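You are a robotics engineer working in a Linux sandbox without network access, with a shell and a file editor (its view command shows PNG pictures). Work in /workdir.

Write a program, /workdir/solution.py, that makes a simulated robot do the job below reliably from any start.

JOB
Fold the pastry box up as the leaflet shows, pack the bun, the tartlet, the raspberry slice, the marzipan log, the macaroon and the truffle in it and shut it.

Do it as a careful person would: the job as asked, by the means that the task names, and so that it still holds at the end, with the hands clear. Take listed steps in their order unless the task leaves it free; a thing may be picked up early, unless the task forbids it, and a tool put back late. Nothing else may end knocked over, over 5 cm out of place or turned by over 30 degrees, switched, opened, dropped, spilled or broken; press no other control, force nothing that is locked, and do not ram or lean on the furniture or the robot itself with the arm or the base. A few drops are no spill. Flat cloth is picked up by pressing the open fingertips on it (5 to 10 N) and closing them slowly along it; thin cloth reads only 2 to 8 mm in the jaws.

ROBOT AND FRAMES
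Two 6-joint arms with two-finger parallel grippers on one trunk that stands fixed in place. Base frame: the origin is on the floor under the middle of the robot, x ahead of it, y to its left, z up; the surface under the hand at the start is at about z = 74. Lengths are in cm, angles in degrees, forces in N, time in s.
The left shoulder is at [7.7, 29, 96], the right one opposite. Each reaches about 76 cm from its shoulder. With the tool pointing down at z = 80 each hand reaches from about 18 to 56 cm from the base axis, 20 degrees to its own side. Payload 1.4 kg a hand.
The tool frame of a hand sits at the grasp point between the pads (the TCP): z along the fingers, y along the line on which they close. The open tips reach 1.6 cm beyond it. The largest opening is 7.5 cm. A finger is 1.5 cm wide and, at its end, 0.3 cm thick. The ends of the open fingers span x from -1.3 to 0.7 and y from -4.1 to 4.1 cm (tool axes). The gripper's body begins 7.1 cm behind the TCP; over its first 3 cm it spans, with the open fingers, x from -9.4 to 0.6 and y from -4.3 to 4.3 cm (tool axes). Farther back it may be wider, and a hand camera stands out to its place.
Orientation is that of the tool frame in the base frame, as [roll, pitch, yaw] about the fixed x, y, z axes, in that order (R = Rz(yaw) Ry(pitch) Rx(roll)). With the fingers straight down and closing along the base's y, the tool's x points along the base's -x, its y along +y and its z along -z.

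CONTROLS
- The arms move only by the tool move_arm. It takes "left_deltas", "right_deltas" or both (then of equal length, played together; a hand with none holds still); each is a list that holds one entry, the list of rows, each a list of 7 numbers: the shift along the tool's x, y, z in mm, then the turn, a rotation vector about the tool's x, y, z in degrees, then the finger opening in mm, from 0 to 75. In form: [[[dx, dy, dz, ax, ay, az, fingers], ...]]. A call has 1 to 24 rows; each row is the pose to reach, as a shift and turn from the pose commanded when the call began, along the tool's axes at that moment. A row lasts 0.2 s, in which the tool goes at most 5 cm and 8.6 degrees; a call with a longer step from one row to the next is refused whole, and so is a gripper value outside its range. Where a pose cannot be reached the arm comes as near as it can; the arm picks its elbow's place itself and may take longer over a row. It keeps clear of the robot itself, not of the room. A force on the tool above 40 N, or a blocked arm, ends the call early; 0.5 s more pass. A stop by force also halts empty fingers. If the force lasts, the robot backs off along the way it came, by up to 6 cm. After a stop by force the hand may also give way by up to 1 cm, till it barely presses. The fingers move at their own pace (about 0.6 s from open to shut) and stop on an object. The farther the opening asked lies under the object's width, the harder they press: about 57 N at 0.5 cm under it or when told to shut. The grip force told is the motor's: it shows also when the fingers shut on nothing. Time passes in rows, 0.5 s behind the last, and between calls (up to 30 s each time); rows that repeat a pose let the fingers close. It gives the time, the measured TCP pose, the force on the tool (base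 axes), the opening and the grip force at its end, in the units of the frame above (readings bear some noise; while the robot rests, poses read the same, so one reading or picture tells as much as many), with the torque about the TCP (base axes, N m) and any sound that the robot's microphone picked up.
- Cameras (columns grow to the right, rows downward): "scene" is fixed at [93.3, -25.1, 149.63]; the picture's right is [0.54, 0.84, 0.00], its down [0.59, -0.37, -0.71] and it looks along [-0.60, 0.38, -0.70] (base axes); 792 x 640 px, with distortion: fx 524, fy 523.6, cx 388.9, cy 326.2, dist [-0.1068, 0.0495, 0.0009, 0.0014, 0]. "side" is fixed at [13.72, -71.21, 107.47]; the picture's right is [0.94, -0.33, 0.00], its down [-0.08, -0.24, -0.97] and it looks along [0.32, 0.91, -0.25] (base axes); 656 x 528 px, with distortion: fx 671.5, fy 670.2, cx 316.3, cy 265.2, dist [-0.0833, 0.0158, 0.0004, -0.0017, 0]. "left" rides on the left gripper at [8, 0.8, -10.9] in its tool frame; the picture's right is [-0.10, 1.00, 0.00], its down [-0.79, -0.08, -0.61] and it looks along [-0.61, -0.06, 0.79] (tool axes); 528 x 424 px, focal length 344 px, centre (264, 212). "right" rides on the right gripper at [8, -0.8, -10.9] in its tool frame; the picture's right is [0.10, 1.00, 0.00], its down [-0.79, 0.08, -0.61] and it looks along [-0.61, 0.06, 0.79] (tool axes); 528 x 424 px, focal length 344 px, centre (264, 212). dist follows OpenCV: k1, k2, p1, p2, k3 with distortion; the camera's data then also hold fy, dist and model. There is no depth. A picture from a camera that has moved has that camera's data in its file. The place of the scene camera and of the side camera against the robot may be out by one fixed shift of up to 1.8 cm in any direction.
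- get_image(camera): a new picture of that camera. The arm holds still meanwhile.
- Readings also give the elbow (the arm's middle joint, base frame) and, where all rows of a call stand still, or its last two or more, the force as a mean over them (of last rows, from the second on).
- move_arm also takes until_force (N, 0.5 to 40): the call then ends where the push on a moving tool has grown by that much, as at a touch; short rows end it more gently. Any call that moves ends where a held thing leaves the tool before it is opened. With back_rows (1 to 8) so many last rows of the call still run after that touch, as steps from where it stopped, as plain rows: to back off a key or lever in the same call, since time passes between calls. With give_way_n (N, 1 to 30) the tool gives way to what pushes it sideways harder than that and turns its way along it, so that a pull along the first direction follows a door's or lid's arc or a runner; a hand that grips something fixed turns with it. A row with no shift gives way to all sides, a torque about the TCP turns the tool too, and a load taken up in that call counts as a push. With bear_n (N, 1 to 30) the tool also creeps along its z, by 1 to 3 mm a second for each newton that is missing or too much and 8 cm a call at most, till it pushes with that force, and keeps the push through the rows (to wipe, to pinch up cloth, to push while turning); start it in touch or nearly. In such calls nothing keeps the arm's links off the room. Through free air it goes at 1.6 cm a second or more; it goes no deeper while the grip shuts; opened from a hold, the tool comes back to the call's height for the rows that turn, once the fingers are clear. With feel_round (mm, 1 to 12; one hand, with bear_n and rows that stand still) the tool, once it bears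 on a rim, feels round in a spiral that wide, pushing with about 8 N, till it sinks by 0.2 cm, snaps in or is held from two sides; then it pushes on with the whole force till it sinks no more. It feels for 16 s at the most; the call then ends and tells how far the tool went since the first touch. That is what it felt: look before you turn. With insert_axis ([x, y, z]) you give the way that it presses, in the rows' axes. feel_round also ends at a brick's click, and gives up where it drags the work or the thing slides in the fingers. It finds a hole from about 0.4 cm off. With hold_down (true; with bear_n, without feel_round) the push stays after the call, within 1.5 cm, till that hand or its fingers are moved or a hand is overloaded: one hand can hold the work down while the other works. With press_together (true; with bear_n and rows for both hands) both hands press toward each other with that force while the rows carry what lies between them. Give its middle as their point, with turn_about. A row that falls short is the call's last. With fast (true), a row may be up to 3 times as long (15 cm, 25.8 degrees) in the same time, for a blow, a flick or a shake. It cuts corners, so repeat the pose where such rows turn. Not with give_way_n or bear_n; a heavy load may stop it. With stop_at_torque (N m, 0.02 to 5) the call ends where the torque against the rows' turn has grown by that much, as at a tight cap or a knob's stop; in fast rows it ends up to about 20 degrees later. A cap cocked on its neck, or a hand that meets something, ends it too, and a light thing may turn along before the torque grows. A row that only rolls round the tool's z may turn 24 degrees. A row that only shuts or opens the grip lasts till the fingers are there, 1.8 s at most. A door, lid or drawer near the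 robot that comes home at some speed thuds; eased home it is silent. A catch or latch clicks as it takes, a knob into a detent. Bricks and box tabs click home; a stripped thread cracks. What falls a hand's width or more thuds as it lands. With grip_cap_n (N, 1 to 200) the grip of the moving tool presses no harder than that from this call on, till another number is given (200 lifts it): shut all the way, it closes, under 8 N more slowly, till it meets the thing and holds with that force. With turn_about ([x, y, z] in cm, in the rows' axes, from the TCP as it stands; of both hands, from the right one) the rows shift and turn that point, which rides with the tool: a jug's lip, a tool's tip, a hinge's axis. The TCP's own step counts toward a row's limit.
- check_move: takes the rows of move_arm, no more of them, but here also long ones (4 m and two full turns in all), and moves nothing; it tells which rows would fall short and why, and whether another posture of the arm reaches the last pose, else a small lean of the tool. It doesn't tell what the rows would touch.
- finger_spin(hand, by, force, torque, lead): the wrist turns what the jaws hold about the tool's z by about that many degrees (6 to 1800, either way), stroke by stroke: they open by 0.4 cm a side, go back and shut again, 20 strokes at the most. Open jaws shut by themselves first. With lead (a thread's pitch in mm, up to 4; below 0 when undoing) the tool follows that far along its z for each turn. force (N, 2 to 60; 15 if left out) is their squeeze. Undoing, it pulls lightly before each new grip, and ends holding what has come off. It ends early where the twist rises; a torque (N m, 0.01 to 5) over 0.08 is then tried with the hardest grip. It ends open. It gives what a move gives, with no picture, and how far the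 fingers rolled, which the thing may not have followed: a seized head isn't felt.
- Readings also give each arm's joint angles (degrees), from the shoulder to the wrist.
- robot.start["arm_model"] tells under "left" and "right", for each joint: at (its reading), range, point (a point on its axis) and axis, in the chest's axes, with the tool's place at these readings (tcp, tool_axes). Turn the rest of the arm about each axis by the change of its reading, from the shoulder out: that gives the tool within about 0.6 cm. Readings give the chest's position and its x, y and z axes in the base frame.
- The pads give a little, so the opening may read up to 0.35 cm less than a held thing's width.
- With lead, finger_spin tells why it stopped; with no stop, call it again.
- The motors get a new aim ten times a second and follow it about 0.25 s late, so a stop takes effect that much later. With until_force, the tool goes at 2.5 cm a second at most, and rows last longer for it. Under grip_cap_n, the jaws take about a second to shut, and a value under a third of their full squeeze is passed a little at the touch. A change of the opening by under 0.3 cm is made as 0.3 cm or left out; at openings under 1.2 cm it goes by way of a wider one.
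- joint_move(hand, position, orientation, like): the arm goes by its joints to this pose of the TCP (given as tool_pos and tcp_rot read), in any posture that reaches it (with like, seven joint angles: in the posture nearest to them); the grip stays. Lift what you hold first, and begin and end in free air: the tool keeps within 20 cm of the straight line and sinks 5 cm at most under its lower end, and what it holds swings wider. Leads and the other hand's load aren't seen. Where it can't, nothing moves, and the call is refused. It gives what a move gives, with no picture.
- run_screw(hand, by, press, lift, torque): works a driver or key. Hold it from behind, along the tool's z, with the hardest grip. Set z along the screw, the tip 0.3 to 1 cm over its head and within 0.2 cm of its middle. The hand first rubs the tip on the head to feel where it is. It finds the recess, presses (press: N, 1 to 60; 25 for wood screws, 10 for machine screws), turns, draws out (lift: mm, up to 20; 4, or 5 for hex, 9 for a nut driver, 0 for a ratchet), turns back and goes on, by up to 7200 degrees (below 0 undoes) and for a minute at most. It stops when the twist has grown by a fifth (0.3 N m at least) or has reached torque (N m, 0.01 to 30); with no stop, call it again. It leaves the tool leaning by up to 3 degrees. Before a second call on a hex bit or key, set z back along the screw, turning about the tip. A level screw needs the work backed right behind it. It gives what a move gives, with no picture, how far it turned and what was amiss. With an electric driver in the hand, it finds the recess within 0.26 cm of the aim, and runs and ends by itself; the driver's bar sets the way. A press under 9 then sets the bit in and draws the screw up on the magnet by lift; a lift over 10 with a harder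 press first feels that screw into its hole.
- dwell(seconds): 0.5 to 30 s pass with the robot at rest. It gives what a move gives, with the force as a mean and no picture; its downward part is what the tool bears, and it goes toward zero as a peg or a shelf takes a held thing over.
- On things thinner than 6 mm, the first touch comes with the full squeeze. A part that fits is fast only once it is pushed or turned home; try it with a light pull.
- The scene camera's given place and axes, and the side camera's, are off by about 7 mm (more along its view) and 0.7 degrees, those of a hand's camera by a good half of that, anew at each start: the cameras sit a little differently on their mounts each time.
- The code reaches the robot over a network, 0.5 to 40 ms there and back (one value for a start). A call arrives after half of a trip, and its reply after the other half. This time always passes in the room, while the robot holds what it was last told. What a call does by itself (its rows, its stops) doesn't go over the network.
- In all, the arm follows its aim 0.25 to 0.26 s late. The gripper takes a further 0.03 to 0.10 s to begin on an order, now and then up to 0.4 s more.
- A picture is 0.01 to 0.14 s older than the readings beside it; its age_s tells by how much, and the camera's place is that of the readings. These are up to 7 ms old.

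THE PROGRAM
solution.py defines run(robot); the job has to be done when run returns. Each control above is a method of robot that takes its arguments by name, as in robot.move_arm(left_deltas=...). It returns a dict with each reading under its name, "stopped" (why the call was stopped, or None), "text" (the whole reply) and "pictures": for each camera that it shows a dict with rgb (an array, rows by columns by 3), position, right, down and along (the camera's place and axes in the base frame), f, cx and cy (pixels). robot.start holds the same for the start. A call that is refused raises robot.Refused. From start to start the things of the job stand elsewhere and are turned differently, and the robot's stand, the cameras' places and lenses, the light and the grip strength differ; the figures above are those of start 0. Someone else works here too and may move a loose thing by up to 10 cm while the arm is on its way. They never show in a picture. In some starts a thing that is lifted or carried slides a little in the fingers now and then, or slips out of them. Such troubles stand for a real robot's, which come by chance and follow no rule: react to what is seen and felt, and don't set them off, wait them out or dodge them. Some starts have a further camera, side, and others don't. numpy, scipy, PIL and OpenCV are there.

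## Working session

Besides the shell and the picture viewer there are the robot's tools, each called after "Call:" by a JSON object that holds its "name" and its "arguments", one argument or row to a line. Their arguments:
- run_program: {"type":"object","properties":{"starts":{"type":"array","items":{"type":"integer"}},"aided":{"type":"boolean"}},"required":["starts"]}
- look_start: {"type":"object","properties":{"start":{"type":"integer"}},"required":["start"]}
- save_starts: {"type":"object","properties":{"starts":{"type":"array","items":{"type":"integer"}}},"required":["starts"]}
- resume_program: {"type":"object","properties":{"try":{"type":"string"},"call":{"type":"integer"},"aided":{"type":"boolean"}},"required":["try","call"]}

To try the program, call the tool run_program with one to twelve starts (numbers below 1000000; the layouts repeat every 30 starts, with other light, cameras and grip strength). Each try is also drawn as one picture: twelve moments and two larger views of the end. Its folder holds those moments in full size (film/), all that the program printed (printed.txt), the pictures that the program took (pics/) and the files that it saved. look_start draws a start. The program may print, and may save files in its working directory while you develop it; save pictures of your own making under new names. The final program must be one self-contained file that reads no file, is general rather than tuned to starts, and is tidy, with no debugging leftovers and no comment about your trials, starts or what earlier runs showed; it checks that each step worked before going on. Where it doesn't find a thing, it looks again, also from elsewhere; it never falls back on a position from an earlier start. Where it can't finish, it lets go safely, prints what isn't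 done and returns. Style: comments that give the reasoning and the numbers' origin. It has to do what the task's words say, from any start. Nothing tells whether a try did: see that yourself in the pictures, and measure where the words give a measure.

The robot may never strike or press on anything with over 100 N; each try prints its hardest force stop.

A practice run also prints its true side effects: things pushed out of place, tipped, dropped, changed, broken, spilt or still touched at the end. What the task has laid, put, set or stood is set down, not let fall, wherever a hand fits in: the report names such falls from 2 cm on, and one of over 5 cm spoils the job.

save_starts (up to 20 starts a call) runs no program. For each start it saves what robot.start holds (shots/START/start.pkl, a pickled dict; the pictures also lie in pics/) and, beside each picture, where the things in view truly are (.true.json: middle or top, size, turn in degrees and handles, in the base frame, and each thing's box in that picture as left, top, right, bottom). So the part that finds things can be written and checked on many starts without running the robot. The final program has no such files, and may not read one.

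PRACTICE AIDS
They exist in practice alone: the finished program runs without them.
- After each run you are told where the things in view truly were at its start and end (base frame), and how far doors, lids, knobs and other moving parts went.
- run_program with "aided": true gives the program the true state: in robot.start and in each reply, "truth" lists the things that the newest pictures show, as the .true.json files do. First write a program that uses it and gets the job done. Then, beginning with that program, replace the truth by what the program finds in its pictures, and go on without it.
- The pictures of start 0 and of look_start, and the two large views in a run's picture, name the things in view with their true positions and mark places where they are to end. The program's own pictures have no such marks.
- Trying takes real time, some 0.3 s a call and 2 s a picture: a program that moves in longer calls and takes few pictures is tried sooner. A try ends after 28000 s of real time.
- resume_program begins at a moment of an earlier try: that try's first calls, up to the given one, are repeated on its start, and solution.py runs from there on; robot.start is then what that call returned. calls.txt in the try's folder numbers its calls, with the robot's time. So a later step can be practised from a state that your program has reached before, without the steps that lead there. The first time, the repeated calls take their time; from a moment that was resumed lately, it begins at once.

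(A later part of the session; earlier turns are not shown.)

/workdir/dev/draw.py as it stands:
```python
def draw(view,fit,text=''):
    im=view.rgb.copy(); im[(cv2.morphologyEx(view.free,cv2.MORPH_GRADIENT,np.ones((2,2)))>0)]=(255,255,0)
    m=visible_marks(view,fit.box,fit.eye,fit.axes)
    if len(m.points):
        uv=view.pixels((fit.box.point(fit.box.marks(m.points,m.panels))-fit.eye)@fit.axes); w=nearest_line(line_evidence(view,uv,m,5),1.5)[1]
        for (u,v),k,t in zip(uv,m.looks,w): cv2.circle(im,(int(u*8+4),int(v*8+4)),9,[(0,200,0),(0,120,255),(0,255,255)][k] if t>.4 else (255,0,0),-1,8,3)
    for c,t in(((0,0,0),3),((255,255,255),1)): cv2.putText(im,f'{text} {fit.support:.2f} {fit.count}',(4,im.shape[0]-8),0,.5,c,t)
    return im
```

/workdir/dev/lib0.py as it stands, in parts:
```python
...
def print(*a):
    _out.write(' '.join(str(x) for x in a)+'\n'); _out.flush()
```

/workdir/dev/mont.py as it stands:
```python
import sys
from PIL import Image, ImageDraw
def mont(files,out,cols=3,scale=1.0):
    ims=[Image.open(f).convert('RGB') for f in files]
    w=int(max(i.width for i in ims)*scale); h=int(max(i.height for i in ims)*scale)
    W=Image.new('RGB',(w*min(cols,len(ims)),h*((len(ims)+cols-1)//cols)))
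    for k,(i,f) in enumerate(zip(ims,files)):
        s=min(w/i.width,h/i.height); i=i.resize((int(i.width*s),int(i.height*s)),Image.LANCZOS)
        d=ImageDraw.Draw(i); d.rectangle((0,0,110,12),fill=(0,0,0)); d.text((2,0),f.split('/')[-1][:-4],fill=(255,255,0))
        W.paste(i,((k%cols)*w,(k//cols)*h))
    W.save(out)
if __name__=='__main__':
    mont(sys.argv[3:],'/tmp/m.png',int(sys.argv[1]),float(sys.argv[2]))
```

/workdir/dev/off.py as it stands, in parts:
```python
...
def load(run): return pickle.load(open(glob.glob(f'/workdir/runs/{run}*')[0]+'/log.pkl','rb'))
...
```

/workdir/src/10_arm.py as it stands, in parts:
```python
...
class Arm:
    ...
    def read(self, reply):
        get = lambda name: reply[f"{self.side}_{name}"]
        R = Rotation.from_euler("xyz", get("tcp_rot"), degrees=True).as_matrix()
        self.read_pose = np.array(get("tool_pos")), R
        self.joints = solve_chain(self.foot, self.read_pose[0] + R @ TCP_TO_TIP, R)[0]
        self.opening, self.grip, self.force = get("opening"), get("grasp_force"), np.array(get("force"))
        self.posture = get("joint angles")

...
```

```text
truly, at the start (base frame, cm): pastry box middle [37.6, 29.9, 74.1], turned -104.0 degrees; bun middle [43.6, 3.5, 75.8], turned -17.0 degrees; pastry box inside top [37.7, 29.8, 74.3], turned -104.0 degrees; tartlet middle [52.8, 0.7, 75.6], turned -17.0 degrees; raspberry slice middle [41.1, -4.6, 75.7], turned -17.0 degrees; marzipan log middle [50.3, -7.4, 75.9], turned -17.0 degrees; macaroon middle [38.6, -12.7, 75.9], turned -17.0 degrees; truffle middle [47.8, -15.6, 75.9], turned -17.0 degrees; pastry box right side middle [34.8, 18.6, 74.1], turned to 0.0 degrees (shut 90.0, open 0.0); pastry box right front ear middle [24.4, 21.2, 74.1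], turned to -0.0 degrees (shut 90.0, open 0.0); pastry box right back ear middle [45.0, 16.2, 74.1], turned to 0.0 degrees (shut 90.0, open 0.0); pastry box front wall middle [27.3, 32.4, 74.1], turned to -0.0 degrees (shut 90.0, open 0.0); pastry box wall top middle [24.6, 33.0, 74.1], turned to -0.0 degrees (shut 90.0, open 0.0); pastry box inner wall middle [22.0, 33.7, 74.1], turned to 0.0 degrees (shut 90.0, open 0.0); pastry box back wall middle [47.8, 27.4, 74.1], turned to -0.0 degrees (shut 90.0, open 0.0); pastry box right lid wing middle [55.4, 14.7, 74.1], turned to 0.0 degrees (shut 90.0, open 0.0)
truly, at the end (base frame, cm): pastry box middle [32.5, 18.7, 74.1], turned -4.0 degrees; bun middle [28.8, 21.9, 75.3], turned 28.0 degrees; pastry box inside top [32.5, 18.8, 74.3], turned -4.0 degrees; tartlet middle [28.4, 15.7, 75.1], turned 28.0 degrees; raspberry slice middle [33.5, 15.3, 75.2], turned 83.0 degrees; marzipan log middle [33.7, 21.8, 75.4], turned 76.0 degrees; macaroon middle [37.8, 20.7, 75.4], turned 36.0 degrees; truffle middle [37.7, 14.9, 75.4], turned 47.0 degrees; pastry box back wall middle [33.0, 26.9, 76.6], turned to 87.3 degrees (shut 90.0, open 0.0); pastry box left back ear middle [26.5, 26.9, 76.6], turned to 89.6 degrees (shut 90.0, open 0.0); pastry box right back ear middle [39.5, 26.0, 76.6], turned to 89.4 degrees (shut 90.0, open 0.0); pastry box lid middle [32.5, 19.4, 79.1], turned to 91.7 degrees (shut 90.0, open 0.0); pastry box left lid wing middle [23.8, 19.6, 77.2], turned to 89.3 degrees (shut 90.0, open 0.0); pastry box left side middle [23.3, 19.3, 76.6], turned to 89.5 degrees (shut 90.0, open 0.0); pastry box right lid wing middle [41.1, 18.4, 77.2], turned to 91.3 degrees (shut 90.0, open 0.0); pastry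 box right side middle [41.6, 18.0, 76.6], turned to 89.5 degrees (shut 90.0, open 0.0)
truly, parts that move: pastry box right side turns from 90 (shut) to 0 (open) degrees: 0 at the start, 0 to 139 on the way, 89.5 at the end; pastry box right front ear turns from 90 (shut) to 0 (open) degrees: -0 at the start, -6.6 to 149.4 on the way, 89.6 at the end; pastry box right back ear turns from 90 (shut) to 0 (open) degrees: 0 at the start, -6.8 to 153.1 on the way, 89.4 at the end; pastry box front wall turns from 90 (shut) to 0 (open) degrees: -0 at the start, -2.3 to 91.6 on the way, 89.5 at the end; pastry box wall top turns from 90 (shut) to 0 (open) degrees: -0 at the start, -0.2 to 107.5 on the way, 81.2 at the end; pastry box inner wall turns from 90 (shut) to 0 (open) degrees: 0 at the start, -3 to 109 on the way, 97.8 at the end; pastry box back wall turns from 90 (shut) to 0 (open) degrees: -0 at the start, -0.9 to 90.6 on the way, 87.3 at the end; pastry box right lid wing turns from 90 (shut) to 0 (open) degrees: 0 at the start, 0 to 153.5 on the way, 91.3 at the end

start 6005: the program ran to its end; ended at 1945 s after 820 calls; force stops 1, the hardest at 40 N; side effects: none; picture: runs/127_start6005/film.png
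truly, at the start (base frame, cm): pastry box middle [49.2, 13.3, 74.1], turned 2.0 degrees; bun middle [50.2, -12.6, 75.8], turned -64.0 degrees; pastry box inside top [49.2, 13.4, 74.3], turned 2.0 degrees; tartlet middle [54.4, -21.3, 75.6], turned -64.0 degrees; raspberry slice middle [42.6, -16.3, 75.7], turned -64.0 degrees; marzipan log middle [46.7, -24.9, 75.9], turned -64.0 degrees; macaroon middle [34.9, -19.9, 75.9], turned -64.0 degrees; truffle middle [39.0, -28.6, 75.9], turned -64.0 degrees; pastry box left front ear middle [38.0, 2.1, 74.1], turned to -0.0 degrees (shut 90.0, open 0.0); pastry box left side middle [37.7, 12.9, 74.1], turned to 0.0 degrees (shut 90.0, open 0.0); pastry board middle [44.6, -20.6, 74.4], turned -64.0 degrees; pastry box front wall middle [49.6, 2.7, 74.1], turned to -0.0 degrees (shut 90.0, open 0.0); pastry box wall top middle [49.7, -0.1, 74.1], turned to -0.0 degrees (shut 90.0, open 0.0); pastry box inner wall middle [49.8, -2.7, 74.1], turned to -0.0 degrees (shut 90.0, open 0.0); pastry box left back ear middle [37.3, 23.4, 74.1], turned to 0.0 degrees (shut 90.0, open 0.0); pastry box back wall middle [48.9, 23.8, 74.1], turned to -0.0 degrees (shut 90.0, open 0.0)
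truly, at the end (base frame, cm): pastry box middle [34.9, 16.9, 74.1], turned 0.0 degrees; bun middle [30.9, 19.8, 75.3], turned 6.0 degrees; pastry box inside top [34.9, 17.1, 74.3], turned 0.0 degrees; tartlet middle [31.0, 13.6, 75.1], turned 14.0 degrees; raspberry slice middle [36.0, 13.4, 75.2], turned 87.0 degrees; marzipan log middle [35.8, 20.2, 75.4], turned 80.0 degrees; macaroon middle [40.0, 18.9, 75.4], turned 2.0 degrees; truffle middle [40.3, 13.4, 75.4], turned 26.0 degrees; pastry box left back ear middle [28.5, 24.8, 76.6], turned to 89.5 degrees (shut 90.0, open 0.0); pastry box back wall middle [35.0, 25.2, 76.6], turned to 87.5 degrees (shut 90.0, open 0.0); pastry box lid middle [35.0, 17.7, 78.8], turned to 93.3 degrees (shut 90.0, open 0.0); pastry box left lid wing middle [26.3, 17.4, 77.0], turned to 90.0 degrees (shut 90.0, open 0.0); pastry box left side middle [25.8, 17.0, 76.6], turned to 89.5 degrees (shut 90.0, open 0.0); pastry box right back ear middle [41.4, 24.8, 76.5], turned to 89.8 degrees (shut 90.0, open 0.0); pastry box right lid wing middle [43.6, 17.3, 77.0], turned to 91.6 degrees (shut 90.0, open 0.0); pastry box wall top middle [34.9, 9.1, 79.0], turned to 81.6 degrees (shut 90.0, open 0.0)
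truly, parts that move: pastry box left front ear turns from 90 (shut) to 0 (open) degrees: -0 at the start, -3.6 to 148.6 on the way, 89.6 at the end; pastry box left side turns from 90 (shut) to 0 (open) degrees: 0 at the start, 0 to 137 on the way, 89.5 at the end; pastry box front wall turns from 90 (shut) to 0 (open) degrees: -0 at the start, -1.4 to 91.3 on the way, 89.5 at the end; pastry box wall top turns from 90 (shut) to 0 (open) degrees: -0 at the start, -0.2 to 107.5 on the way, 81.6 at the end; pastry box inner wall turns from 90 (shut) to 0 (open) degrees: -0 at the start, -3.1 to 110.7 on the way, 97.4 at the end; pastry box left back ear turns from 90 (shut) to 0 (open) degrees: 0 at the start, -3.7 to 151.4 on the way, 89.5 at the end; pastry box back wall turns from 90 (shut) to 0 (open) degrees: -0 at the start, -0.8 to 90.5 on the way, 87.5 at the end; pastry box lid turns from 90 (shut) to 0 (open) degrees: 0 at the start, -0.9 to 93.3 on the way, 93.3 at the end

start 6008: the program ran to its end; ended at 1949 s after 840 calls; force stops 0; side effects: none; picture: runs/127_start6008/film.png
truly, at the start (base frame, cm): pastry box middle [34.6, 22.0, 74.1], turned -97.0 degrees; bun middle [52.1, -7.3, 75.8], turned -111.0 degrees; pastry box inside top [34.7, 22.0, 74.3], turned -97.0 degrees; tartlet middle [48.7, -16.2, 75.6], turned -111.0 degrees; raspberry slice middle [44.2, -4.2, 75.7], turned -111.0 degrees; marzipan log middle [40.7, -13.2, 75.9], turned -111.0 degrees; macaroon middle [36.2, -1.2, 75.9], turned -111.0 degrees; truffle middle [32.8, -10.1, 75.9], turned -111.0 degrees; pastry box right side middle [33.2, 10.6, 74.1], turned to 0.0 degrees (shut 90.0, open 0.0); pastry board middle [42.4, -8.7, 74.4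], turned -111.0 degrees; pastry box back wall middle [45.1, 20.8, 74.1], turned to -0.0 degrees (shut 90.0, open 0.0); pastry box front wall middle [24.0, 23.3, 74.1], turned to -0.0 degrees (shut 90.0, open 0.0); pastry box right back ear middle [43.6, 9.3, 74.1], turned to 0.0 degrees (shut 90.0, open 0.0); pastry box right front ear middle [22.5, 11.9, 74.1], turned to -0.0 degrees (shut 90.0, open 0.0); pastry box wall top middle [21.3, 23.7, 74.1], turned to -0.0 degrees (shut 90.0, open 0.0); pastry box left side middle [35.9, 33.5, 74.1], turned to 0.0 degrees (shut 90.0, open 0.0)
truly, at the end (base frame, cm): pastry box middle [38.2, 16.1, 74.1], turned 2.0 degrees; bun middle [34.0, 18.7, 75.3], turned -51.0 degrees; pastry box inside top [38.2, 16.3, 74.3], turned 2.0 degrees; tartlet middle [34.1, 12.7, 75.1], turned -41.0 degrees; raspberry slice middle [39.3, 13.0, 75.2], turned -89.0 degrees; marzipan log middle [38.7, 19.7, 75.4], turned -98.0 degrees; macaroon middle [43.5, 18.2, 75.4], turned -82.0 degrees; truffle middle [43.6, 13.0, 75.4], turned -63.0 degrees; pastry box left back ear middle [31.5, 23.7, 76.6], turned to 89.4 degrees (shut 90.0, open 0.0); pastry box left lid wing middle [29.5, 16.2, 77.0], turned to 92.3 degrees (shut 90.0, open 0.0); pastry box left side middle [29.0, 15.8, 76.6], turned to 89.6 degrees (shut 90.0, open 0.0); pastry box back wall middle [37.9, 24.3, 76.6], turned to 87.4 degrees (shut 90.0, open 0.0); pastry box lid middle [38.1, 16.8, 78.8], turned to 93.4 degrees (shut 90.0, open 0.0); pastry box right back ear middle [44.4, 24.1, 76.6], turned to 89.5 degrees (shut 90.0, open 0.0); pastry box left front ear middle [32.2, 8.0, 76.6], turned to 89.6 degrees (shut 90.0, open 0.0); pastry box wall top middle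 [38.4, 8.2, 79.0], turned to 81.0 degrees (shut 90.0, open 0.0)
truly, parts that move: pastry box right side turns from 90 (shut) to 0 (open) degrees: 0 at the start, 0 to 138.8 on the way, 89.6 at the end; pastry box back wall turns from 90 (shut) to 0 (open) degrees: -0 at the start, -1.1 to 90.6 on the way, 87.4 at the end; pastry box front wall turns from 90 (shut) to 0 (open) degrees: -0 at the start, -2.3 to 90.8 on the way, 89.5 at the end; pastry box right back ear turns from 90 (shut) to 0 (open) degrees: 0 at the start, -6.4 to 152.7 on the way, 89.5 at the end; pastry box right front ear turns from 90 (shut) to 0 (open) degrees: -0 at the start, -6.2 to 149.4 on the way, 89.6 at the end; pastry box wall top turns from 90 (shut) to 0 (open) degrees: -0 at the start, -0.3 to 106.7 on the way, 81 at the end; pastry box left side turns from 90 (shut) to 0 (open) degrees: 0 at the start, 0 to 138.7 on the way, 89.6 at the end; pastry box inner wall turns from 90 (shut) to 0 (open) degrees: 0 at the start, -2 to 107.9 on the way, 98 at the end

start 6011: the program ran to its end; ended at 2081 s after 871 calls; force stops 0; side effects: none; picture: runs/127_start6011/film.png
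truly, at the start (base frame, cm): pastry box middle [29.8, 14.9, 74.1], turned -24.0 degrees; bun middle [31.7, -38.0, 75.8], turned 140.0 degrees; pastry box inside top [29.9, 15.1, 74.3], turned -24.0 degrees; tartlet middle [24.4, -31.8, 75.6], turned 140.0 degrees; raspberry slice middle [37.2, -31.5, 75.7], turned 140.0 degrees; marzipan log middle [29.9, -25.3, 75.9], turned 140.0 degrees; macaroon middle [42.8, -25.0, 75.9], turned 140.0 degrees; truffle middle [35.4, -18.8, 75.9], turned 140.0 degrees; pastry board middle [33.6, -28.4, 74.4], turned 140.0 degrees; pastry box wall top middle [24.3, 2.8, 74.1], turned to -0.0 degrees (shut 90.0, open 0.0); pastry box front wall middle [25.5, 5.3, 74.1], turned to -0.0 degrees (shut 90.0, open 0.0); pastry box inner wall middle [23.2, 0.3, 74.1], turned to -0.0 degrees (shut 90.0, open 0.0); pastry box right front ear middle [35.9, 0.4, 74.1], turned to -0.0 degrees (shut 90.0, open 0.0); pastry box right side middle [40.4, 10.2, 74.1], turned to 0.0 degrees (shut 90.0, open 0.0); pastry box left front ear middle [14.9, 9.9, 74.1], turned to -0.0 degrees (shut 90.0, open 0.0); pastry box left side middle [19.3, 19.7, 74.1], turned to 0.0 degrees (shut 90.0, open 0.0)
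truly, at the end (base frame, cm): pastry box middle [36.8, 16.1, 74.1], turned -1.0 degrees; pastry box inside top [36.8, 16.3, 74.3], turned -1.0 degrees; raspberry slice middle [37.9, 12.6, 75.2], turned -94.0 degrees; macaroon middle [41.9, 17.9, 75.4], turned -145.0 degrees; truffle middle [42.1, 12.3, 75.4], turned -154.0 degrees; pastry box back wall middle [37.0, 24.4, 76.6], turned to 87.4 degrees (shut 90.0, open 0.0); pastry box left back ear middle [30.5, 24.1, 76.6], turned to 89.4 degrees (shut 90.0, open 0.0); pastry box right back ear middle [43.5, 23.8, 76.6], turned to 89.4 degrees (shut 90.0, open 0.0); pastry box lid middle [36.8, 16.9, 79.0], turned to 92.6 degrees (shut 90.0, open 0.0); pastry board middle [33.6, -28.4, 74.4], turned 140.0 degrees; pastry box left lid wing middle [28.1, 16.7, 77.1], turned to 88.1 degrees (shut 90.0, open 0.0); pastry box right lid wing middle [45.5, 16.3, 77.1], turned to 89.1 degrees (shut 90.0, open 0.0); pastry box left side middle [27.6, 16.3, 76.6], turned to 89.5 degrees (shut 90.0, open 0.0); pastry box right side middle [46.0, 15.9, 76.6], turned to 89.5 degrees (shut 90.0, open 0.0); pastry box leaflet middle [67.2, 45.7, 87.3], turned -85.0 degrees; pastry box wall top middle [36.6, 8.3, 79.0], turned to 81.2 degrees (shut 90.0, open 0.0)
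truly, parts that move: pastry box wall top turns from 90 (shut) to 0 (open) degrees: -0 at the start, -0.2 to 107.4 on the way, 81.2 at the end; pastry box front wall turns from 90 (shut) to 0 (open) degrees: -0 at the start, -5.1 to 91.5 on the way, 89.5 at the end; pastry box inner wall turns from 90 (shut) to 0 (open) degrees: -0 at the start, -3.2 to 108.7 on the way, 97.8 at the end; pastry box right front ear turns from 90 (shut) to 0 (open) degrees: -0 at the start, -7.1 to 149.3 on the way, 89.6 at the end; pastry box right side turns from 90 (shut) to 0 (open) degrees: 0 at the start, 0 to 139.6 on the way, 89.5 at the end; pastry box left front ear turns from 90 (shut) to 0 (open) degrees: -0 at the start, -6.6 to 148.6 on the way, 89.6 at the end; pastry box left side turns from 90 (shut) to 0 (open) degrees: 0 at the start, 0 to 139 on the way, 89.5 at the end; pastry box back wall turns from 90 (shut) to 0 (open) degrees: -0 at the start, -0.5 to 90.5 on the way, 87.4 at the end

start 6020: the program ran to its end; ended at 2006 s after 851 calls; force stops 0; side effects: none; picture: runs/127_start6020/film.png
truly, at the start (base frame, cm): pastry box middle [42.0, 15.9, 74.1], turned -92.0 degrees; bun middle [47.0, -9.7, 75.8], turned -35.0 degrees; pastry box inside top [42.2, 15.8, 74.3], turned -92.0 degrees; tartlet middle [54.8, -15.2, 75.6], turned -35.0 degrees; raspberry slice middle [42.1, -16.6, 75.7], turned -35.0 degrees; marzipan log middle [50.0, -22.1, 75.9], turned -35.0 degrees; macaroon middle [37.2, -23.6, 75.9], turned -35.0 degrees; truffle middle [45.1, -29.1, 75.9], turned -35.0 degrees; pastry box right front ear middle [30.9, 4.7, 74.1], turned to -0.0 degrees (shut 90.0, open 0.0); pastry box wall top middle [28.7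, 16.3, 74.1], turned to -0.0 degrees (shut 90.0, open 0.0); pastry box inner wall middle [26.0, 16.4, 74.1], turned to 0.0 degrees (shut 90.0, open 0.0); pastry box front wall middle [31.4, 16.2, 74.1], turned to -0.0 degrees (shut 90.0, open 0.0); pastry box right side middle [41.6, 4.3, 74.1], turned to 0.0 degrees (shut 90.0, open 0.0); pastry box left front ear middle [31.7, 27.8, 74.1], turned to -0.0 degrees (shut 90.0, open 0.0); pastry box right back ear middle [52.1, 4.0, 74.1], turned to 0.0 degrees (shut 90.0, open 0.0); pastry box left side middle [42.4, 27.4, 74.1], turned to 0.0 degrees (shut 90.0, open 0.0)
truly, at the end (base frame, cm): pastry box middle [37.8, 15.8, 74.1], turned 2.0 degrees; bun middle [33.7, 18.2, 75.3], turned 27.0 degrees; pastry box inside top [37.8, 16.0, 74.3], turned 2.0 degrees; tartlet middle [33.9, 12.2, 75.1], turned 35.0 degrees; raspberry slice middle [39.0, 12.5, 75.2], turned 91.0 degrees; marzipan log middle [38.6, 18.8, 75.4], turned 82.0 degrees; macaroon middle [43.1, 17.6, 75.4], turned 35.0 degrees; truffle middle [43.3, 12.0, 75.4], turned 52.0 degrees; pastry box back wall middle [37.5, 24.1, 76.6], turned to 87.4 degrees (shut 90.0, open 0.0); pastry box left back ear middle [31.1, 23.4, 76.5], turned to 89.5 degrees (shut 90.0, open 0.0); pastry box right back ear middle [44.0, 23.9, 76.6], turned to 89.5 degrees (shut 90.0, open 0.0); pastry box lid middle [37.8, 16.5, 78.9], turned to 93.1 degrees (shut 90.0, open 0.0); pastry box left lid wing middle [29.2, 15.9, 77.0], turned to 91.3 degrees (shut 90.0, open 0.0); pastry box right lid wing middle [46.5, 16.6, 77.0], turned to 91.4 degrees (shut 90.0, open 0.0); pastry box leaflet middle [62.5, 52.3, 87.3], turned -92.0 degrees; pastry box left side middle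 [28.7, 15.5, 76.6], turned to 90.1 degrees (shut 90.0, open 0.0)
truly, parts that move: pastry box right front ear turns from 90 (shut) to 0 (open) degrees: -0 at the start, -0.5 to 149.3 on the way, 89.6 at the end; pastry box wall top turns from 90 (shut) to 0 (open) degrees: -0 at the start, -0.2 to 108.2 on the way, 81.1 at the end; pastry box inner wall turns from 90 (shut) to 0 (open) degrees: 0 at the start, -3.4 to 109.2 on the way, 97.9 at the end; pastry box front wall turns from 90 (shut) to 0 (open) degrees: -0 at the start, -2.3 to 91.8 on the way, 89.5 at the end; pastry box right side turns from 90 (shut) to 0 (open) degrees: 0 at the start, 0 to 133.5 on the way, 89.5 at the end; pastry box left front ear turns from 90 (shut) to 0 (open) degrees: -0 at the start, -1.9 to 149 on the way, 89.6 at the end; pastry box right back ear turns from 90 (shut) to 0 (open) degrees: 0 at the start, -0.6 to 152.8 on the way, 89.5 at the end; pastry box left side turns from 90 (shut) to 0 (open) degrees: 0 at the start, 0 to 135.8 on the way, 90.1 at the end

start 6029: the program ran to its end; ended at 2404 s after 1024 calls; force stops 0; side effects: none; picture: runs/127_start6029/film.png
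truly, at the start (base frame, cm): pastry box middle [41.9, 23.5, 74.1], turned -96.0 degrees; bun middle [27.6, -2.3, 75.8], turned -7.0 degrees; pastry box inside top [42.1, 23.5, 74.3], turned -96.0 degrees; tartlet middle [37.1, -3.5, 75.6], turned -7.0 degrees; raspberry slice middle [26.5, -10.7, 75.7], turned -7.0 degrees; marzipan log middle [36.1, -11.9, 75.9], turned -7.0 degrees; macaroon middle [25.5, -19.1, 75.9], turned -7.0 degrees; truffle middle [35.0, -20.3, 75.9], turned -7.0 degrees; pastry board middle [31.3, -11.3, 74.4], turned -7.0 degrees; pastry box right side middle [40.7, 12.0, 74.1], turned to 0.0 degrees (shut 90.0, open 0.0); pastry box right front ear middle [30.0, 13.2, 74.1], turned to -0.0 degrees (shut 90.0, open 0.0); pastry box front wall middle [31.4, 24.6, 74.1], turned to -0.0 degrees (shut 90.0, open 0.0); pastry box wall top middle [28.7, 24.9, 74.1], turned to -0.0 degrees (shut 90.0, open 0.0); pastry box inner wall middle [26.0, 25.2, 74.1], turned to 0.0 degrees (shut 90.0, open 0.0); pastry box right back ear middle [51.1, 10.9, 74.1], turned to 0.0 degrees (shut 90.0, open 0.0); pastry box back wall middle [52.4, 22.4, 74.1], turned to -0.0 degrees (shut 90.0, open 0.0)
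truly, at the end (base frame, cm): pastry box middle [35.0, 15.6, 74.1], turned 2.0 degrees; bun middle [30.9, 18.3, 75.3], turned 33.0 degrees; pastry box inside top [35.0, 15.8, 74.3], turned 2.0 degrees; tartlet middle [31.0, 12.3, 75.1], turned 43.0 degrees; raspberry slice middle [36.0, 12.7, 75.2], turned 88.0 degrees; marzipan log middle [35.8, 19.2, 75.4], turned 82.0 degrees; macaroon middle [40.0, 18.1, 75.4], turned -29.0 degrees; truffle middle [40.3, 12.8, 75.4], turned 60.0 degrees; pastry box left lid wing middle [26.3, 15.7, 77.1], turned to 90.6 degrees (shut 90.0, open 0.0); pastry box left side middle [25.8, 15.3, 76.6], turned to 89.5 degrees (shut 90.0, open 0.0); pastry box left back ear middle [28.2, 23.2, 76.6], turned to 89.4 degrees (shut 90.0, open 0.0); pastry box lid middle [35.0, 16.3, 78.9], turned to 92.7 degrees (shut 90.0, open 0.0); pastry box back wall middle [34.7, 23.9, 76.6], turned to 87.4 degrees (shut 90.0, open 0.0); pastry box left front ear middle [29.0, 7.6, 76.6], turned to 89.6 degrees (shut 90.0, open 0.0); pastry box wall top middle [35.2, 7.8, 79.0], turned to 81.1 degrees (shut 90.0, open 0.0); pastry box lid flap middle [35.2, 8.6, 77.0], turned to 87.0 degrees (shut 90.0, open 0.0)
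truly, parts that move: pastry box right side turns from 90 (shut) to 0 (open) degrees: 0 at the start, 0 to 137.5 on the way, 89.5 at the end; pastry box right front ear turns from 90 (shut) to 0 (open) degrees: -0 at the start, -6.3 to 149.1 on the way, 89.6 at the end; pastry box front wall turns from 90 (shut) to 0 (open) degrees: -0 at the start, -2.3 to 91.7 on the way, 89.5 at the end; pastry box wall top turns from 90 (shut) to 0 (open) degrees: -0 at the start, -0.2 to 107.5 on the way, 81.1 at the end; pastry box inner wall turns from 90 (shut) to 0 (open) degrees: 0 at the start, -2.7 to 108.3 on the way, 97.9 at the end; pastry box right back ear turns from 90 (shut) to 0 (open) degrees: 0 at the start, -6.2 to 153.5 on the way, 89.4 at the end; pastry box back wall turns from 90 (shut) to 0 (open) degrees: -0 at the start, -0.7 to 90.5 on the way, 87.4 at the end; pastry box left side turns from 90 (shut) to 0 (open) degrees: 0 at the start, 0 to 137.4 on the way, 89.5 at the end
```

```bash
cd /workdir; python dev/sum.py 127 2>&1 | cut -c1-220 | tail -40; awk '/MARK ears/{f=1} f' runs/127_start6001/out.txt | cut -c1-170 | head -64
```

```text
 [flap 579] 587:lift →B=18,L=0; 608:raise →B=43,L=7; 
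 [back 626] 638 bun ; touch -0.09; pick  o4.5; 658 bun in ; 660 tar e-0.2,-0.8; touch -0.07; pick  o4.8; 681 tar in ; 683 ras ; touch -0.02; pick  o2.9; BOX MOVED; →; 723 ras ; touch -0.00; pick  o2.7; 743 ras in ; 745 m
 [pack 808] 808:shut →B=94/87,L=83/93; →B=94/87,L=83/93,rW=81/90,lW=90; 
 [shut 840] END 840 None
#### 127_start6011 
 [bearings 25] 25:pinch →rS=8; 46:pinch →rS=20; 67:overfold →rS=58; 82:slide(39,20,23) →; 96:pinch →lS=21; 116:overfold →lS=58; 130:overfold →lS=82; 145:slide(36,22,2) →; 159:overfold →rS=84; 
 [sides 174] 
 [rcal 193] →rFE=95/88,rBE=91,lFE=87,lBE=91; 
 [ears 241] 242:scoop →T=44,rFE=95/88; 267:overfold →T=62,rFE=95/88; 
 [hook 282] 287:lift →F=22,T=60,I=6/1,rFE=95/88; 306:raise →F=44,T=64,I=-1,rFE=95/88; 327:lock click →F=91,T=72/81,I=100; 
 [front 355] 355:slide(33,8,-15) →; 370:pinch →lW=15/20; 390:pinch →lW=28/33; 411:slide(34,8,-13) →; 423:overfold →lW=55; 438:overfold →lW=80; 453:flatten →lW=89; 467:slide(34,21,6) →; 481:pinch →rW=13; 502:pinch →rW=21;
 [wings 567] 567:slide(36,21,-1) →; 581:pinch →LF=16; 600:pinch →LF=28; 619:overfold →LF=61; 632:overfold →LF=83; 
 [flap 645] 645:slide(34,16,-2) →; 665:lift →B=18,L=0; 686:raise →B=44,L=6; 
 [back 704] 708 bun ; touch -0.19; pick  o4.4; 726 bun in ; 728 tar ; touch -0.06; pick  o4.8; 748 tar in ; 751 ras ; touch -0.27; pick  z-0.3 o2.9; 771 ras in e0.4,0.9; 773 mar ; touch -0.18; pick  a15 o2.4; 793 mar in 
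 [pack 838] 838:shut →B=94/87,L=84/93 ERR0.2,0.5,0.0; →B=94/87,L=84/93,rW=88,lW=87; 
 [shut 871] END 871 None
#### 127_start6020 
 [bearings 25] 25:pinch →lS=17; 44:overfold →lS=56; 58:slide(30,9,-71) →; 72:pinch →rS=7; 92:pinch →rS=22; 112:overfold →rS=56; 126:overfold →rS=79; 140:slide(40,23,12) →; 156:overfold →lS=80; 
 [sides 170] 170:slide(35,25,0) →; 
 [rcal 202] →rFE=89,rBE=91,lFE=88,lBE=91; 
 [ears 249] 250:scoop →T=48 ERR0.5,0.0,-0.3; 275:slide(36,22,3) →; 289:overfold →T=63; 
 [hook 304] 309:lift →F=24,T=61,I=0; 329:raise →F=43,T=61,I=-0; 349:lock click →F=91,T=74/81,I=100; 
 [front 382] 382:slide(32,7,-18) →; 395:pinch →lW=22; 415:overfold →lW=57; 430:overfold →lW=82; 444:slide(36,23,-0) →; 457:flatten →lW=94; 470:slide(35,22,7) →; 484:pinch →rW=20; 505:overfold →rW=55; 519:overfold →rW=81;
 [wings 546] 546:pinch →LF=17; 565:overfold →LF=61; 578:overfold →LF=82; 
 [flap 591] 591:slide(34,17,1) →; 611:lift →B=18,L=1; 632:raise →B=44,L=6; 
 [back 649] 661 bun ; touch 0.02; pick  o4.4; 681 bun in ; 684 tar e-0.2,-0.8; touch 0.09; pick  o4.8; 704 tar in ; 707 ras ; touch 0.03; pick  o3.0; 730 ras in ; 732 mar ; touch 0.09; pick e-0.4,-0.8 o2.5; 754 mar in ; 
 [pack 817] 817:shut →B=93/87,L=85/93; →L=85/93,rW=92,lW=84/91 ERR0.2,0.5,-0.3; 
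 [shut 851] END 851 None
#### 127_start6029 
 [bearings 25] 25:pinch →lS=4; 45:pinch →lS=14; 65:pinch →lS=21; 85:overfold →lS=60; 100:pinch →rS=4; 120:pinch →rS=13; 140:pinch →rS=21; 160:overfold →rS=56; 175:overfold →rS=81; 189:slide(39,23,-17) →; 204:overfold →lS
 [sides 219] 219:slide(37,26,-2) →; 
 [rcal 251] →rFE=92,rBE=92,lFE=88,lBE=91; 
 [ears 298] 298:slide(38,23,7) →; 313:scoop →T=46; 339:overfold →T=64; 
 [hook 354] 354:slide(37,21,0) →; 373:lift →F=22,T=63,I=0; 393:raise →F=44,T=63,I=1; 413:lock click →F=90,T=74/80,I=100; 
 [front 441] 441:pinch →lW=20; 461:overfold →lW=56; 476:slide(38,21,-4) →; 489:overfold →lW=76; 504:flatten →lW=91; 517:slide(37,22,0) →; 531:pinch →rW=11; 551:pinch →rW=16; 572:pinch →rW=22; 593:overfold →rW=55; 608:ove
 [wings 638] 638:pinch →LF=10/18; 658:pinch →LF=22/29; 677:overfold →LF=64/58; 690:overfold →LF=83; 
 [flap 704] 704:slide(32,17,-1) →; 723:lift →B=17,L=1; 744:raise →B=41,L=9; 
 [back 761] 781 bun ; touch -0.44; pick  z-0.4 o4.4; 802 bun in ; 804 tar ; touch -0.44; pick  z-0.4 o4.8; BOX MOVED; →; 835 tar ; touch -0.45; pick  z-0.4 o4.8; 854 tar in ; 856 ras ; touch -0.38; pick  z-0.4 o2.9; 883 
 [pack 990] 990:shut →B=94/87,L=79/93; →B=94/87,L=79/93,rW=98/91,lW=93; 
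 [shut 1024] END 1024 None
== MARK ears 245
246 l -20.6,13.4,21.76 z-0,0 o0.00 g37 f1,2,2
>> 246 scoop_hook (Hinge(point=(np.float64(-9.15), np.float64(0.0), np.float64(0.0)), out=(-1, 0, 0), flip=1, skew=0), np.float64(86.17598220243583)) (-1, 0, -11.2, 24) (
247 r 17.9,-46.3,11.70 z18,21 o4.48 g0 f2,0,-1
248 r 0.5,-20.6,9.45 z0,48 o4.48 g0 f0,0,2
250 r 0.2,-20.5,2.76 z0,48 o4.48 g0 f-0,-1,3
251 l -9.3,0.2,7.82 z4,0 o3.40 g0 f-0,1,2
253 l -9.2,0.0,6.70 z4,0 o3.40 g0 f-1,0,1
254 l -9.3,-0.1,6.52 z4,-0 o3.40 g0 f-3,0,-1
255 l -9.4,-0.2,2.74 z5,0 o0.20 g50 f0,1,1 lS=85 @41.2,26.8,-16.4 t0
256 l -9.4,0.2,3.61 z5,-6 o0.20 g49 f-1,-1,3 B=6 @41.2,26.8,-16.4 t6
257 r -0.1,-15.7,2.53 z-0,48 o4.48 g0 f-0,-4,2
258 l -10.2,0.2,8.59 z4,-6 o3.00 g0 f-2,-3,-1 F=1 B=3 lS=82 @41.2,26.9,-16.4 t3
>> 258 hold_down left (-1, 0, -11.2, 24)
259 l -2.7,-11.5,7.71 z0,-24 o0.00 g38 f2,1,1
260 l -2.3,-11.5,2.23 z1,-24 o0.00 g38 f-2,-1,2
261 l -2.7,-11.6,1.97 z0,-24 o0.00 g37 f-2,1,-0
262 l -2.5,-11.4,-0.01 z0,-23 o0.00 g37 f-2,0,20 F=-0 T=8 I=6 @41.2,27.0,-16.4 t0
263 r -0.2,-14.1,2.72 z-0,44 o2.00 g2 f-1,-8,0 T=39 I=10
264 r -0.2,-14.1,2.76 z-0,44 o2.00 g2 f0,-7,0
265 r 0.0,-19.1,7.74 z-0,48 o1.96 g0 f1,2,-2 T=19 I=1
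266 r 17.1,-55.8,13.26 z16,12 o0.00 g39 f-6,-0,-2
267 r 4.3,-74.0,21.57 z-0,0 o0.00 g38 f0,1,-1
268 l -2.7,-11.6,7.27 z-1,-24 o0.00 g38 f-1,-0,-3
269 l -10.9,-9.2,17.01 z14,-0 o0.00 g38 f2,-0,1
271 l -3.0,-22.8,22.42 z3,13 o0.00 g37 f-2,2,-1
>> 272 look @41.6,26.8,-16 err 0.5,-0.2,-0.0 T=99/19 s0.90
== MARK hook 272
>> comfort -1.80
>> plan 1.32
>> 272 slide H-9,0f1 [37. 22. -1.] 18
273 l -9.2,0.1,7.87 z4,0 o3.40 g0 f-1,-1,2 B=0
275 l -9.3,0.0,6.62 z4,0 o3.40 g0 f4,2,-0
276 l -9.4,0.1,2.75 z4,0 o0.20 g50 f-0,-0,1 lS=86
277 l -9.5,-0.0,2.76 z6,-0 o0.20 g50 f1,2,1 F=1 lS=84 @37.8,22.1,-0.4 t0
278 l -9.5,0.1,2.74 z5,-0 o0.20 g50 f-2,1,1
279 l -10.9,0.1,7.78 z4,-0 o3.00 g0 f-0,1,-3 lS=82
280 l -13.5,-8.3,22.35 z12,7 o0.00 g38 f2,-3,1
282 l -5.2,4.6,19.66 z-3,-4 o0.00 g38 f-6,0,-2
283 l 0.9,10.3,17.06 z-3,-13 o0.00 g37 f-1,-1,0
>> 284 look @38.0,21.8,-1 err 0.4,-0.1,-0.1 T=99/19 s0.86
>> 284 hold_down left (-1, 0, 2, 28)
285 l -1.6,2.0,7.72 z0,-28 o0.00 g38 f2,1,0
287 l -1.9,2.0,2.35 z0,-28 o0.00 g38 f1,1,1
288 l -2.1,1.9,2.02 z-0,-28 o0.00 g38 f5,3,-3
289 l -1.9,2.4,0.00 z0,-26 o0.00 g38 f-1,1,20
>> 289 lift_front (-1, 30)
290 r -0.0,-13.0,7.62 z30,0 o4.00 g0 f1,3,1
292 r -0.1,-13.2,7.35 z30,0 o4.00 g0 f0,0,1
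293 r -0.2,-13.0,3.23 z30,0 o0.00 g38 f0,0,1
>> Trouble in lift_front the fingers missed the inner wall
294 r -2.6,-13.1,10.02 z29,-0 o0.00 g39 f-2,-7,-2
295 l -1.9,4.5,7.09 z-0,-27 o0.00 g38 f0,-1,-2
296 r -12.8,-67.6,21.91 z-0,-0 o0.00 g39 f2,-1,1
297 l -8.3,-13.3,16.92 z12,7 o0.00 g38 f-3,2,-1
299 l -2.1,0.3,17.38 z-2,-7 o0.00 g38 f-1,-2,0
300 l 1.8,3.1,17.05 z-3,-13 o0.00 g37 f-3,-0,-1
>> 301 look @38.0,21.6,-1 err 0.4,-0.3,-0.3 F=3/2 T=68/19 I=9/1 s0.84
>> 301 hold_down left (-1, 0, 2, 28)
302 l -1.8,1.9,7.62 z-0,-28 o0.00 g37 f0,-1,2
304 l -2.0,2.3,2.10 z0,-28 o0.00 g38 f-1,0,3
305 l -2.1,2.0,1.98 z0,-28 o0.00 g38 f-2,-1,-2
306 l -2.0,2.4,-0.00 z-0,-27 o0.00 g38 f-4,-0,22
>> 306 lift_front (-1, 30)
```

```bash
cd /workdir && for r in 127_start6020 127_start6011 127_start4027; do awk '/scoop_hook/{f=1} /look/{if(f){print; exit}} f' runs/$r/out.txt | grep " r \|look\|o0.20" | cut -c1-130 | head -12| sed -n '3,9p;12p'; echo; done; grep -h "scoop" runs/127*/out.txt | wc -l;  for r in 096 099 101 116 127; do python dev/sum.py $r 2>&1 | grep -o "scoop →[^;]*;" | cut -d, -f1 | tr -d ';' | sed 's/scoop →//' | tr '\n' ' '; echo; done; sed -n '/rcal/,/MARK rcal/p' runs/127_start6001/out.txt | head -3; grep -n "cal" runs/127_start6001/out.txt | cut -c1-200 | head; ls runs/127_start6001/pics | sed -n '1,200p' | grep "2[4-7][0-9]_.*png" | tr '\n' ' '
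```

```text
254 r 0.3,-20.5,2.52 z0,48 o4.46 g0 f-2,-1,0
260 r -0.5,-15.4,2.62 z-0,48 o4.46 g0 f-4,-2,1
266 r -0.5,-12.1,4.81 z0,48 o1.99 g1 f-2,-5,1 T=83.7 I=11
267 r -0.4,-11.9,4.90 z1,48 o1.99 g0 f-2,-5,1 T=87.2 I=10
268 r -0.4,-18.9,7.44 z0,48 o1.98 g0 f3,2,-1 T=49 I=1
269 r -12.6,-70.4,21.79 z0,0 o0.00 g44 f0,-1,-0
>> 275 look @37.3,25.2,-0 err 0.5,0.0,-0.3 T=48/48 s0.90

246 r 0.3,-20.4,2.62 z-0,48 o4.46 g0 f-2,-2,2
250 l -9.6,-0.1,2.65 z3,-0 o0.20 g55 f-1,1,1 lS=87 @37.2,21.5,-0.1 t0
251 l -9.5,0.3,3.53 z3,-7 o0.20 g54 f-4,0,3 B=6 @37.1,21.6,-0.1 t6
252 r -0.3,-15.5,2.58 z-0,48 o4.46 g0 f-2,-2,1
258 r -0.2,-12.2,4.80 z-0,48 o2.01 g1 f-1,-5,1 T=79.9 I=12
259 r -0.2,-12.1,4.80 z-0,48 o2.01 g1 f-1,-5,1 T=81.6 I=10
260 r -0.2,-18.8,7.51 z-0,48 o1.98 g0 f0,0,-2 T=45 I=1

219 r -0.1,-20.5,2.62 z0,48 o4.46 g0 f-1,-2,1
225 r -0.3,-15.5,2.61 z-0,48 o4.46 g0 f-3,-2,1
231 r -0.3,-12.5,4.72 z0,48 o2.00 g2 f1,-2,-2 T=79.5 I=12
232 r -0.3,-12.5,4.72 z0,48 o1.99 g1 f1,-3,0 T=80.9 I=10
233 r -0.2,-19.3,7.41 z-0,48 o1.97 g0 f4,3,-3 T=45 I=1
234 r -11.5,-67.7,21.97 z-0,1 o0.00 g41 f0,-1,-1
>> 240 look @37.5,22.0,-1 err 0.3,-0.1,-0.5 T=44/45 s0.88

12
T=47 T=47 T=44 T=42 T=46 T=46 T=42 T=48 T=44 T=47 T=47 
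T=45 T=44 T=46 T=45 T=46 T=45 T=45 T=45 T=43 T=44 T=43 
T=44 T=44 T=48 T=44 T=47 T=44 
T=46 T=47 T=48 T=47 T=43 T=45 T=49 
T=47 T=44 T=48 T=46 T=46 T=99/19 ERR0.5 T=46 T=47 T=47 T=44 T=48 ERR0.5 T=46 
== MARK rcal 199
>> 199 hold_down right (1, 0, -16.5, -45)
200 r 3.1,-16.4,8.04 z1,45 o0.00 g33 f2,3,-0
15:>> 21 cal left True [-0.2 -0.2  1.1  0.2  2.4 -1.2  0.8 -1.   0.2]
188:>> 199 cal right True [-0.5 -0.4  0.4  0.1 -0.6  0.5 -0.3 -0.5 -0.4]
189:== MARK rcal 199
242_left.png 251_left.png 261_left.png 270_left.png 
```

```bash
cd /workdir && cat > dev/t85.py <<'EOF'
exec(open('/workdir/dev/off.py').read())
for run,a,b in (('127_start6001',256,265),('127_start6020',259,268)):
  log=load(run)
  for n,name,k,rep,state,T in log:
    if a<=n<=b and 'left_force' in rep:
        print(n,name,'L',rep['left_tool_pos'],rep['left_force'],'R',rep['right_tool_pos'],rep['right_force'],rep['right_wrist_torque'],rep['right_joint angles'],rep['stopped'],len(k.get('right_deltas',[[]])[0]),np.round(k['right_deltas'][0][-1],0) if 'right_deltas' in k else '')
  print()
EOF
python dev/t85.py; python dev/mont.py 3 0.8 runs/127_start6001/pics/{251,261,270}_left.png; ls runs/127_start6001/film
```

```text
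256 move_arm L [32.41, 30.49, 79.56] [-1.6, -0.9, 2.6] R [34.63, 6.91, 78.26] [-0.2, 0.1, 1.1] [-0.02, -0.01, -0.02] [51.1, 36.1, 0.0, 132.7, -34.9, 72.6, -105.0] None 0 
257 move_arm L [32.42, 30.5, 79.55] [-1.7, -1.5, 3.1] R [36.18, 11.58, 78.04] [-1.5, -3.8, 2.0] [0.09, -0.02, 0.03] [53.4, 41.8, 0.0, 120.1, -28.2, 73.9, -103.9] None 5 [  2. -33.  40.  -0.  -0.  -0.  45.]
258 move_arm L [31.62, 30.77, 84.6] [-3.0, -2.3, -1.4] R [36.18, 11.59, 78.05] [-1.5, -1.2, 1.0] [0.08, -0.05, -0.01] [53.4, 41.8, 0.0, 120.1, -28.2, 73.8, -103.9] None 0 
259 move_arm L [35.37, 17.48, 83.58] [2.0, 0.5, 1.2] R [36.18, 11.6, 78.05] [-0.6, -2.4, 1.1] [0.04, -0.03, 0.02] [53.5, 41.8, 0.0, 120.1, -28.2, 73.8, -103.9] None 0 
260 move_arm L [35.77, 17.42, 78.04] [-2.0, -0.3, 1.7] R [36.18, 11.6, 78.05] [-0.5, -2.1, 0.5] [0.03, -0.03, 0.05] [53.5, 41.8, 0.0, 120.1, -28.2, 73.8, -103.9] None 0 
261 move_arm L [35.39, 17.37, 77.78] [-1.2, 1.4, -0.1] R [36.18, 11.6, 78.05] [-0.3, -1.5, -0.2] [0.06, -0.05, 0.05] [53.5, 41.8, 0.0, 120.1, -28.1, 73.8, -103.9] None 0 
262 move_arm L [35.65, 17.59, 75.78] [-1.6, 0.6, 19.7] R [36.03, 11.38, 77.72] [-1.5, -1.4, 0.3] [0.07, -0.06, 0.09] [53.5, 41.8, 0.0, 120.1, -27.2, 73.9, -103.9] None 0 
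263 move_arm L [35.66, 17.62, 75.79] [-0.3, 0.1, 18.6] R [36.58, 13.37, 78.31] [-3.0, -7.5, 0.3] [-0.15, 0.06, 0.05] [55.0, 42.6, 0.0, 111.9, -16.8, 75.9, -102.2] None 23 [ -5. -65.  10.   4.  -1.  -2.  20.]
264 dwell L [35.66, 17.63, 75.79] [-0.4, 1.5, 18.4] R [36.59, 13.41, 78.35] [-1.4, -7.0, 0.5] [-0.06, 0.0, 0.1] [55.0, 42.6, 0.0, 111.8, -16.8, 75.9, -102.2] None 0 
265 move_arm L [35.66, 17.62, 75.79] [-0.4, 1.1, 19.0] R [35.41, 8.51, 83.3] [1.2, 1.7, -2.2] [0.07, -0.07, -0.05] [51.6, 27.9, 0.0, 127.4, -21.2, 72.8, -105.0] None 8 [  1.  43. -75.  -4.   1.   2.  20.]

259 move_arm L [29.18, 25.71, 79.49] [0.4, -1.1, 0.9] R [37.91, 3.96, 78.6] [-0.1, -0.6, 0.5] [0.0, 0.0, 0.05] [30.4, 45.9, 0.0, 106.3, -5.3, 48.6, 41.2] None 0 
260 move_arm L [29.17, 25.79, 79.48] [0.6, -1.6, 0.4] R [37.62, 9.12, 78.81] [-3.6, -1.6, 1.1] [0.01, 0.04, 0.05] [36.1, 49.6, 0.0, 99.4, -6.2, 51.2, 47.7] None 5 [ 2. 33. 41. -0.  0.  0. 45.]
261 move_arm L [28.26, 25.97, 84.53] [-0.3, -1.9, -2.4] R [37.62, 9.13, 78.83] [-0.5, -1.3, 1.4] [0.02, 0.01, 0.07] [36.1, 49.6, 0.0, 99.4, -6.2, 51.2, 47.6] None 0 
262 move_arm L [36.07, 13.88, 83.5] [0.7, 0.2, 2.7] R [37.62, 9.14, 78.83] [-2.0, -0.7, 1.6] [0.04, -0.01, 0.05] [36.2, 49.6, 0.0, 99.3, -6.2, 51.2, 47.6] None 0 
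263 move_arm L [36.26, 13.8, 77.97] [-1.5, 1.4, 1.5] R [37.62, 9.14, 78.83] [-1.8, -1.4, 0.9] [0.06, 0.0, 0.05] [36.2, 49.6, 0.0, 99.3, -6.2, 51.2, 47.6] None 0 
264 move_arm L [35.81, 13.93, 77.58] [-1.3, 1.2, 0.0] R [37.62, 9.14, 78.83] [-1.4, -1.7, 1.1] [0.01, 0.03, 0.05] [36.2, 49.6, 0.0, 99.3, -6.2, 51.2, 47.6] None 0 
265 move_arm L [35.96, 14.19, 75.43] [-0.4, -1.2, 17.0] R [37.69, 9.06, 78.65] [-2.8, -1.4, 0.4] [0.13, 0.0, 0.07] [36.2, 49.7, 0.0, 99.3, -6.1, 51.8, 47.6] None 0 
266 move_arm L [35.91, 14.06, 75.46] [-2.3, 1.8, 19.3] R [37.54, 12.59, 81.07] [-1.8, -5.3, 1.4] [-0.05, 0.07, 0.0] [39.7, 49.4, 0.0, 93.4, -2.5, 53.6, 51.2] None 22 [ 0. 55. 15. -3.  0. -2. 20.]
267 dwell L [35.91, 14.06, 75.46] [-1.6, 1.1, 18.4] R [37.57, 12.76, 81.17] [-1.6, -4.9, 0.0] [-0.11, 0.01, 0.03] [39.9, 49.4, 0.0, 93.0, -2.2, 53.8, 51.2] None 0 
268 move_arm L [35.91, 14.06, 75.46] [-1.0, 0.2, 19.1] R [37.83, 5.71, 83.56] [3.4, 1.7, -1.3] [0.05, -0.08, -0.04] [32.4, 39.8, 0.0, 103.4, 2.3, 49.6, 43.5] None 8 [ -2. -33. -77.   3.  -0.   1.  20.]

00_0s.png
01_36s.png
02_81s.png
03_123s.png
04_178s.png
05_255s.png
06_407s.png
07_598s.png
08_789s.png
09_927s.png
10_1086s.png
11_1217s.png
```

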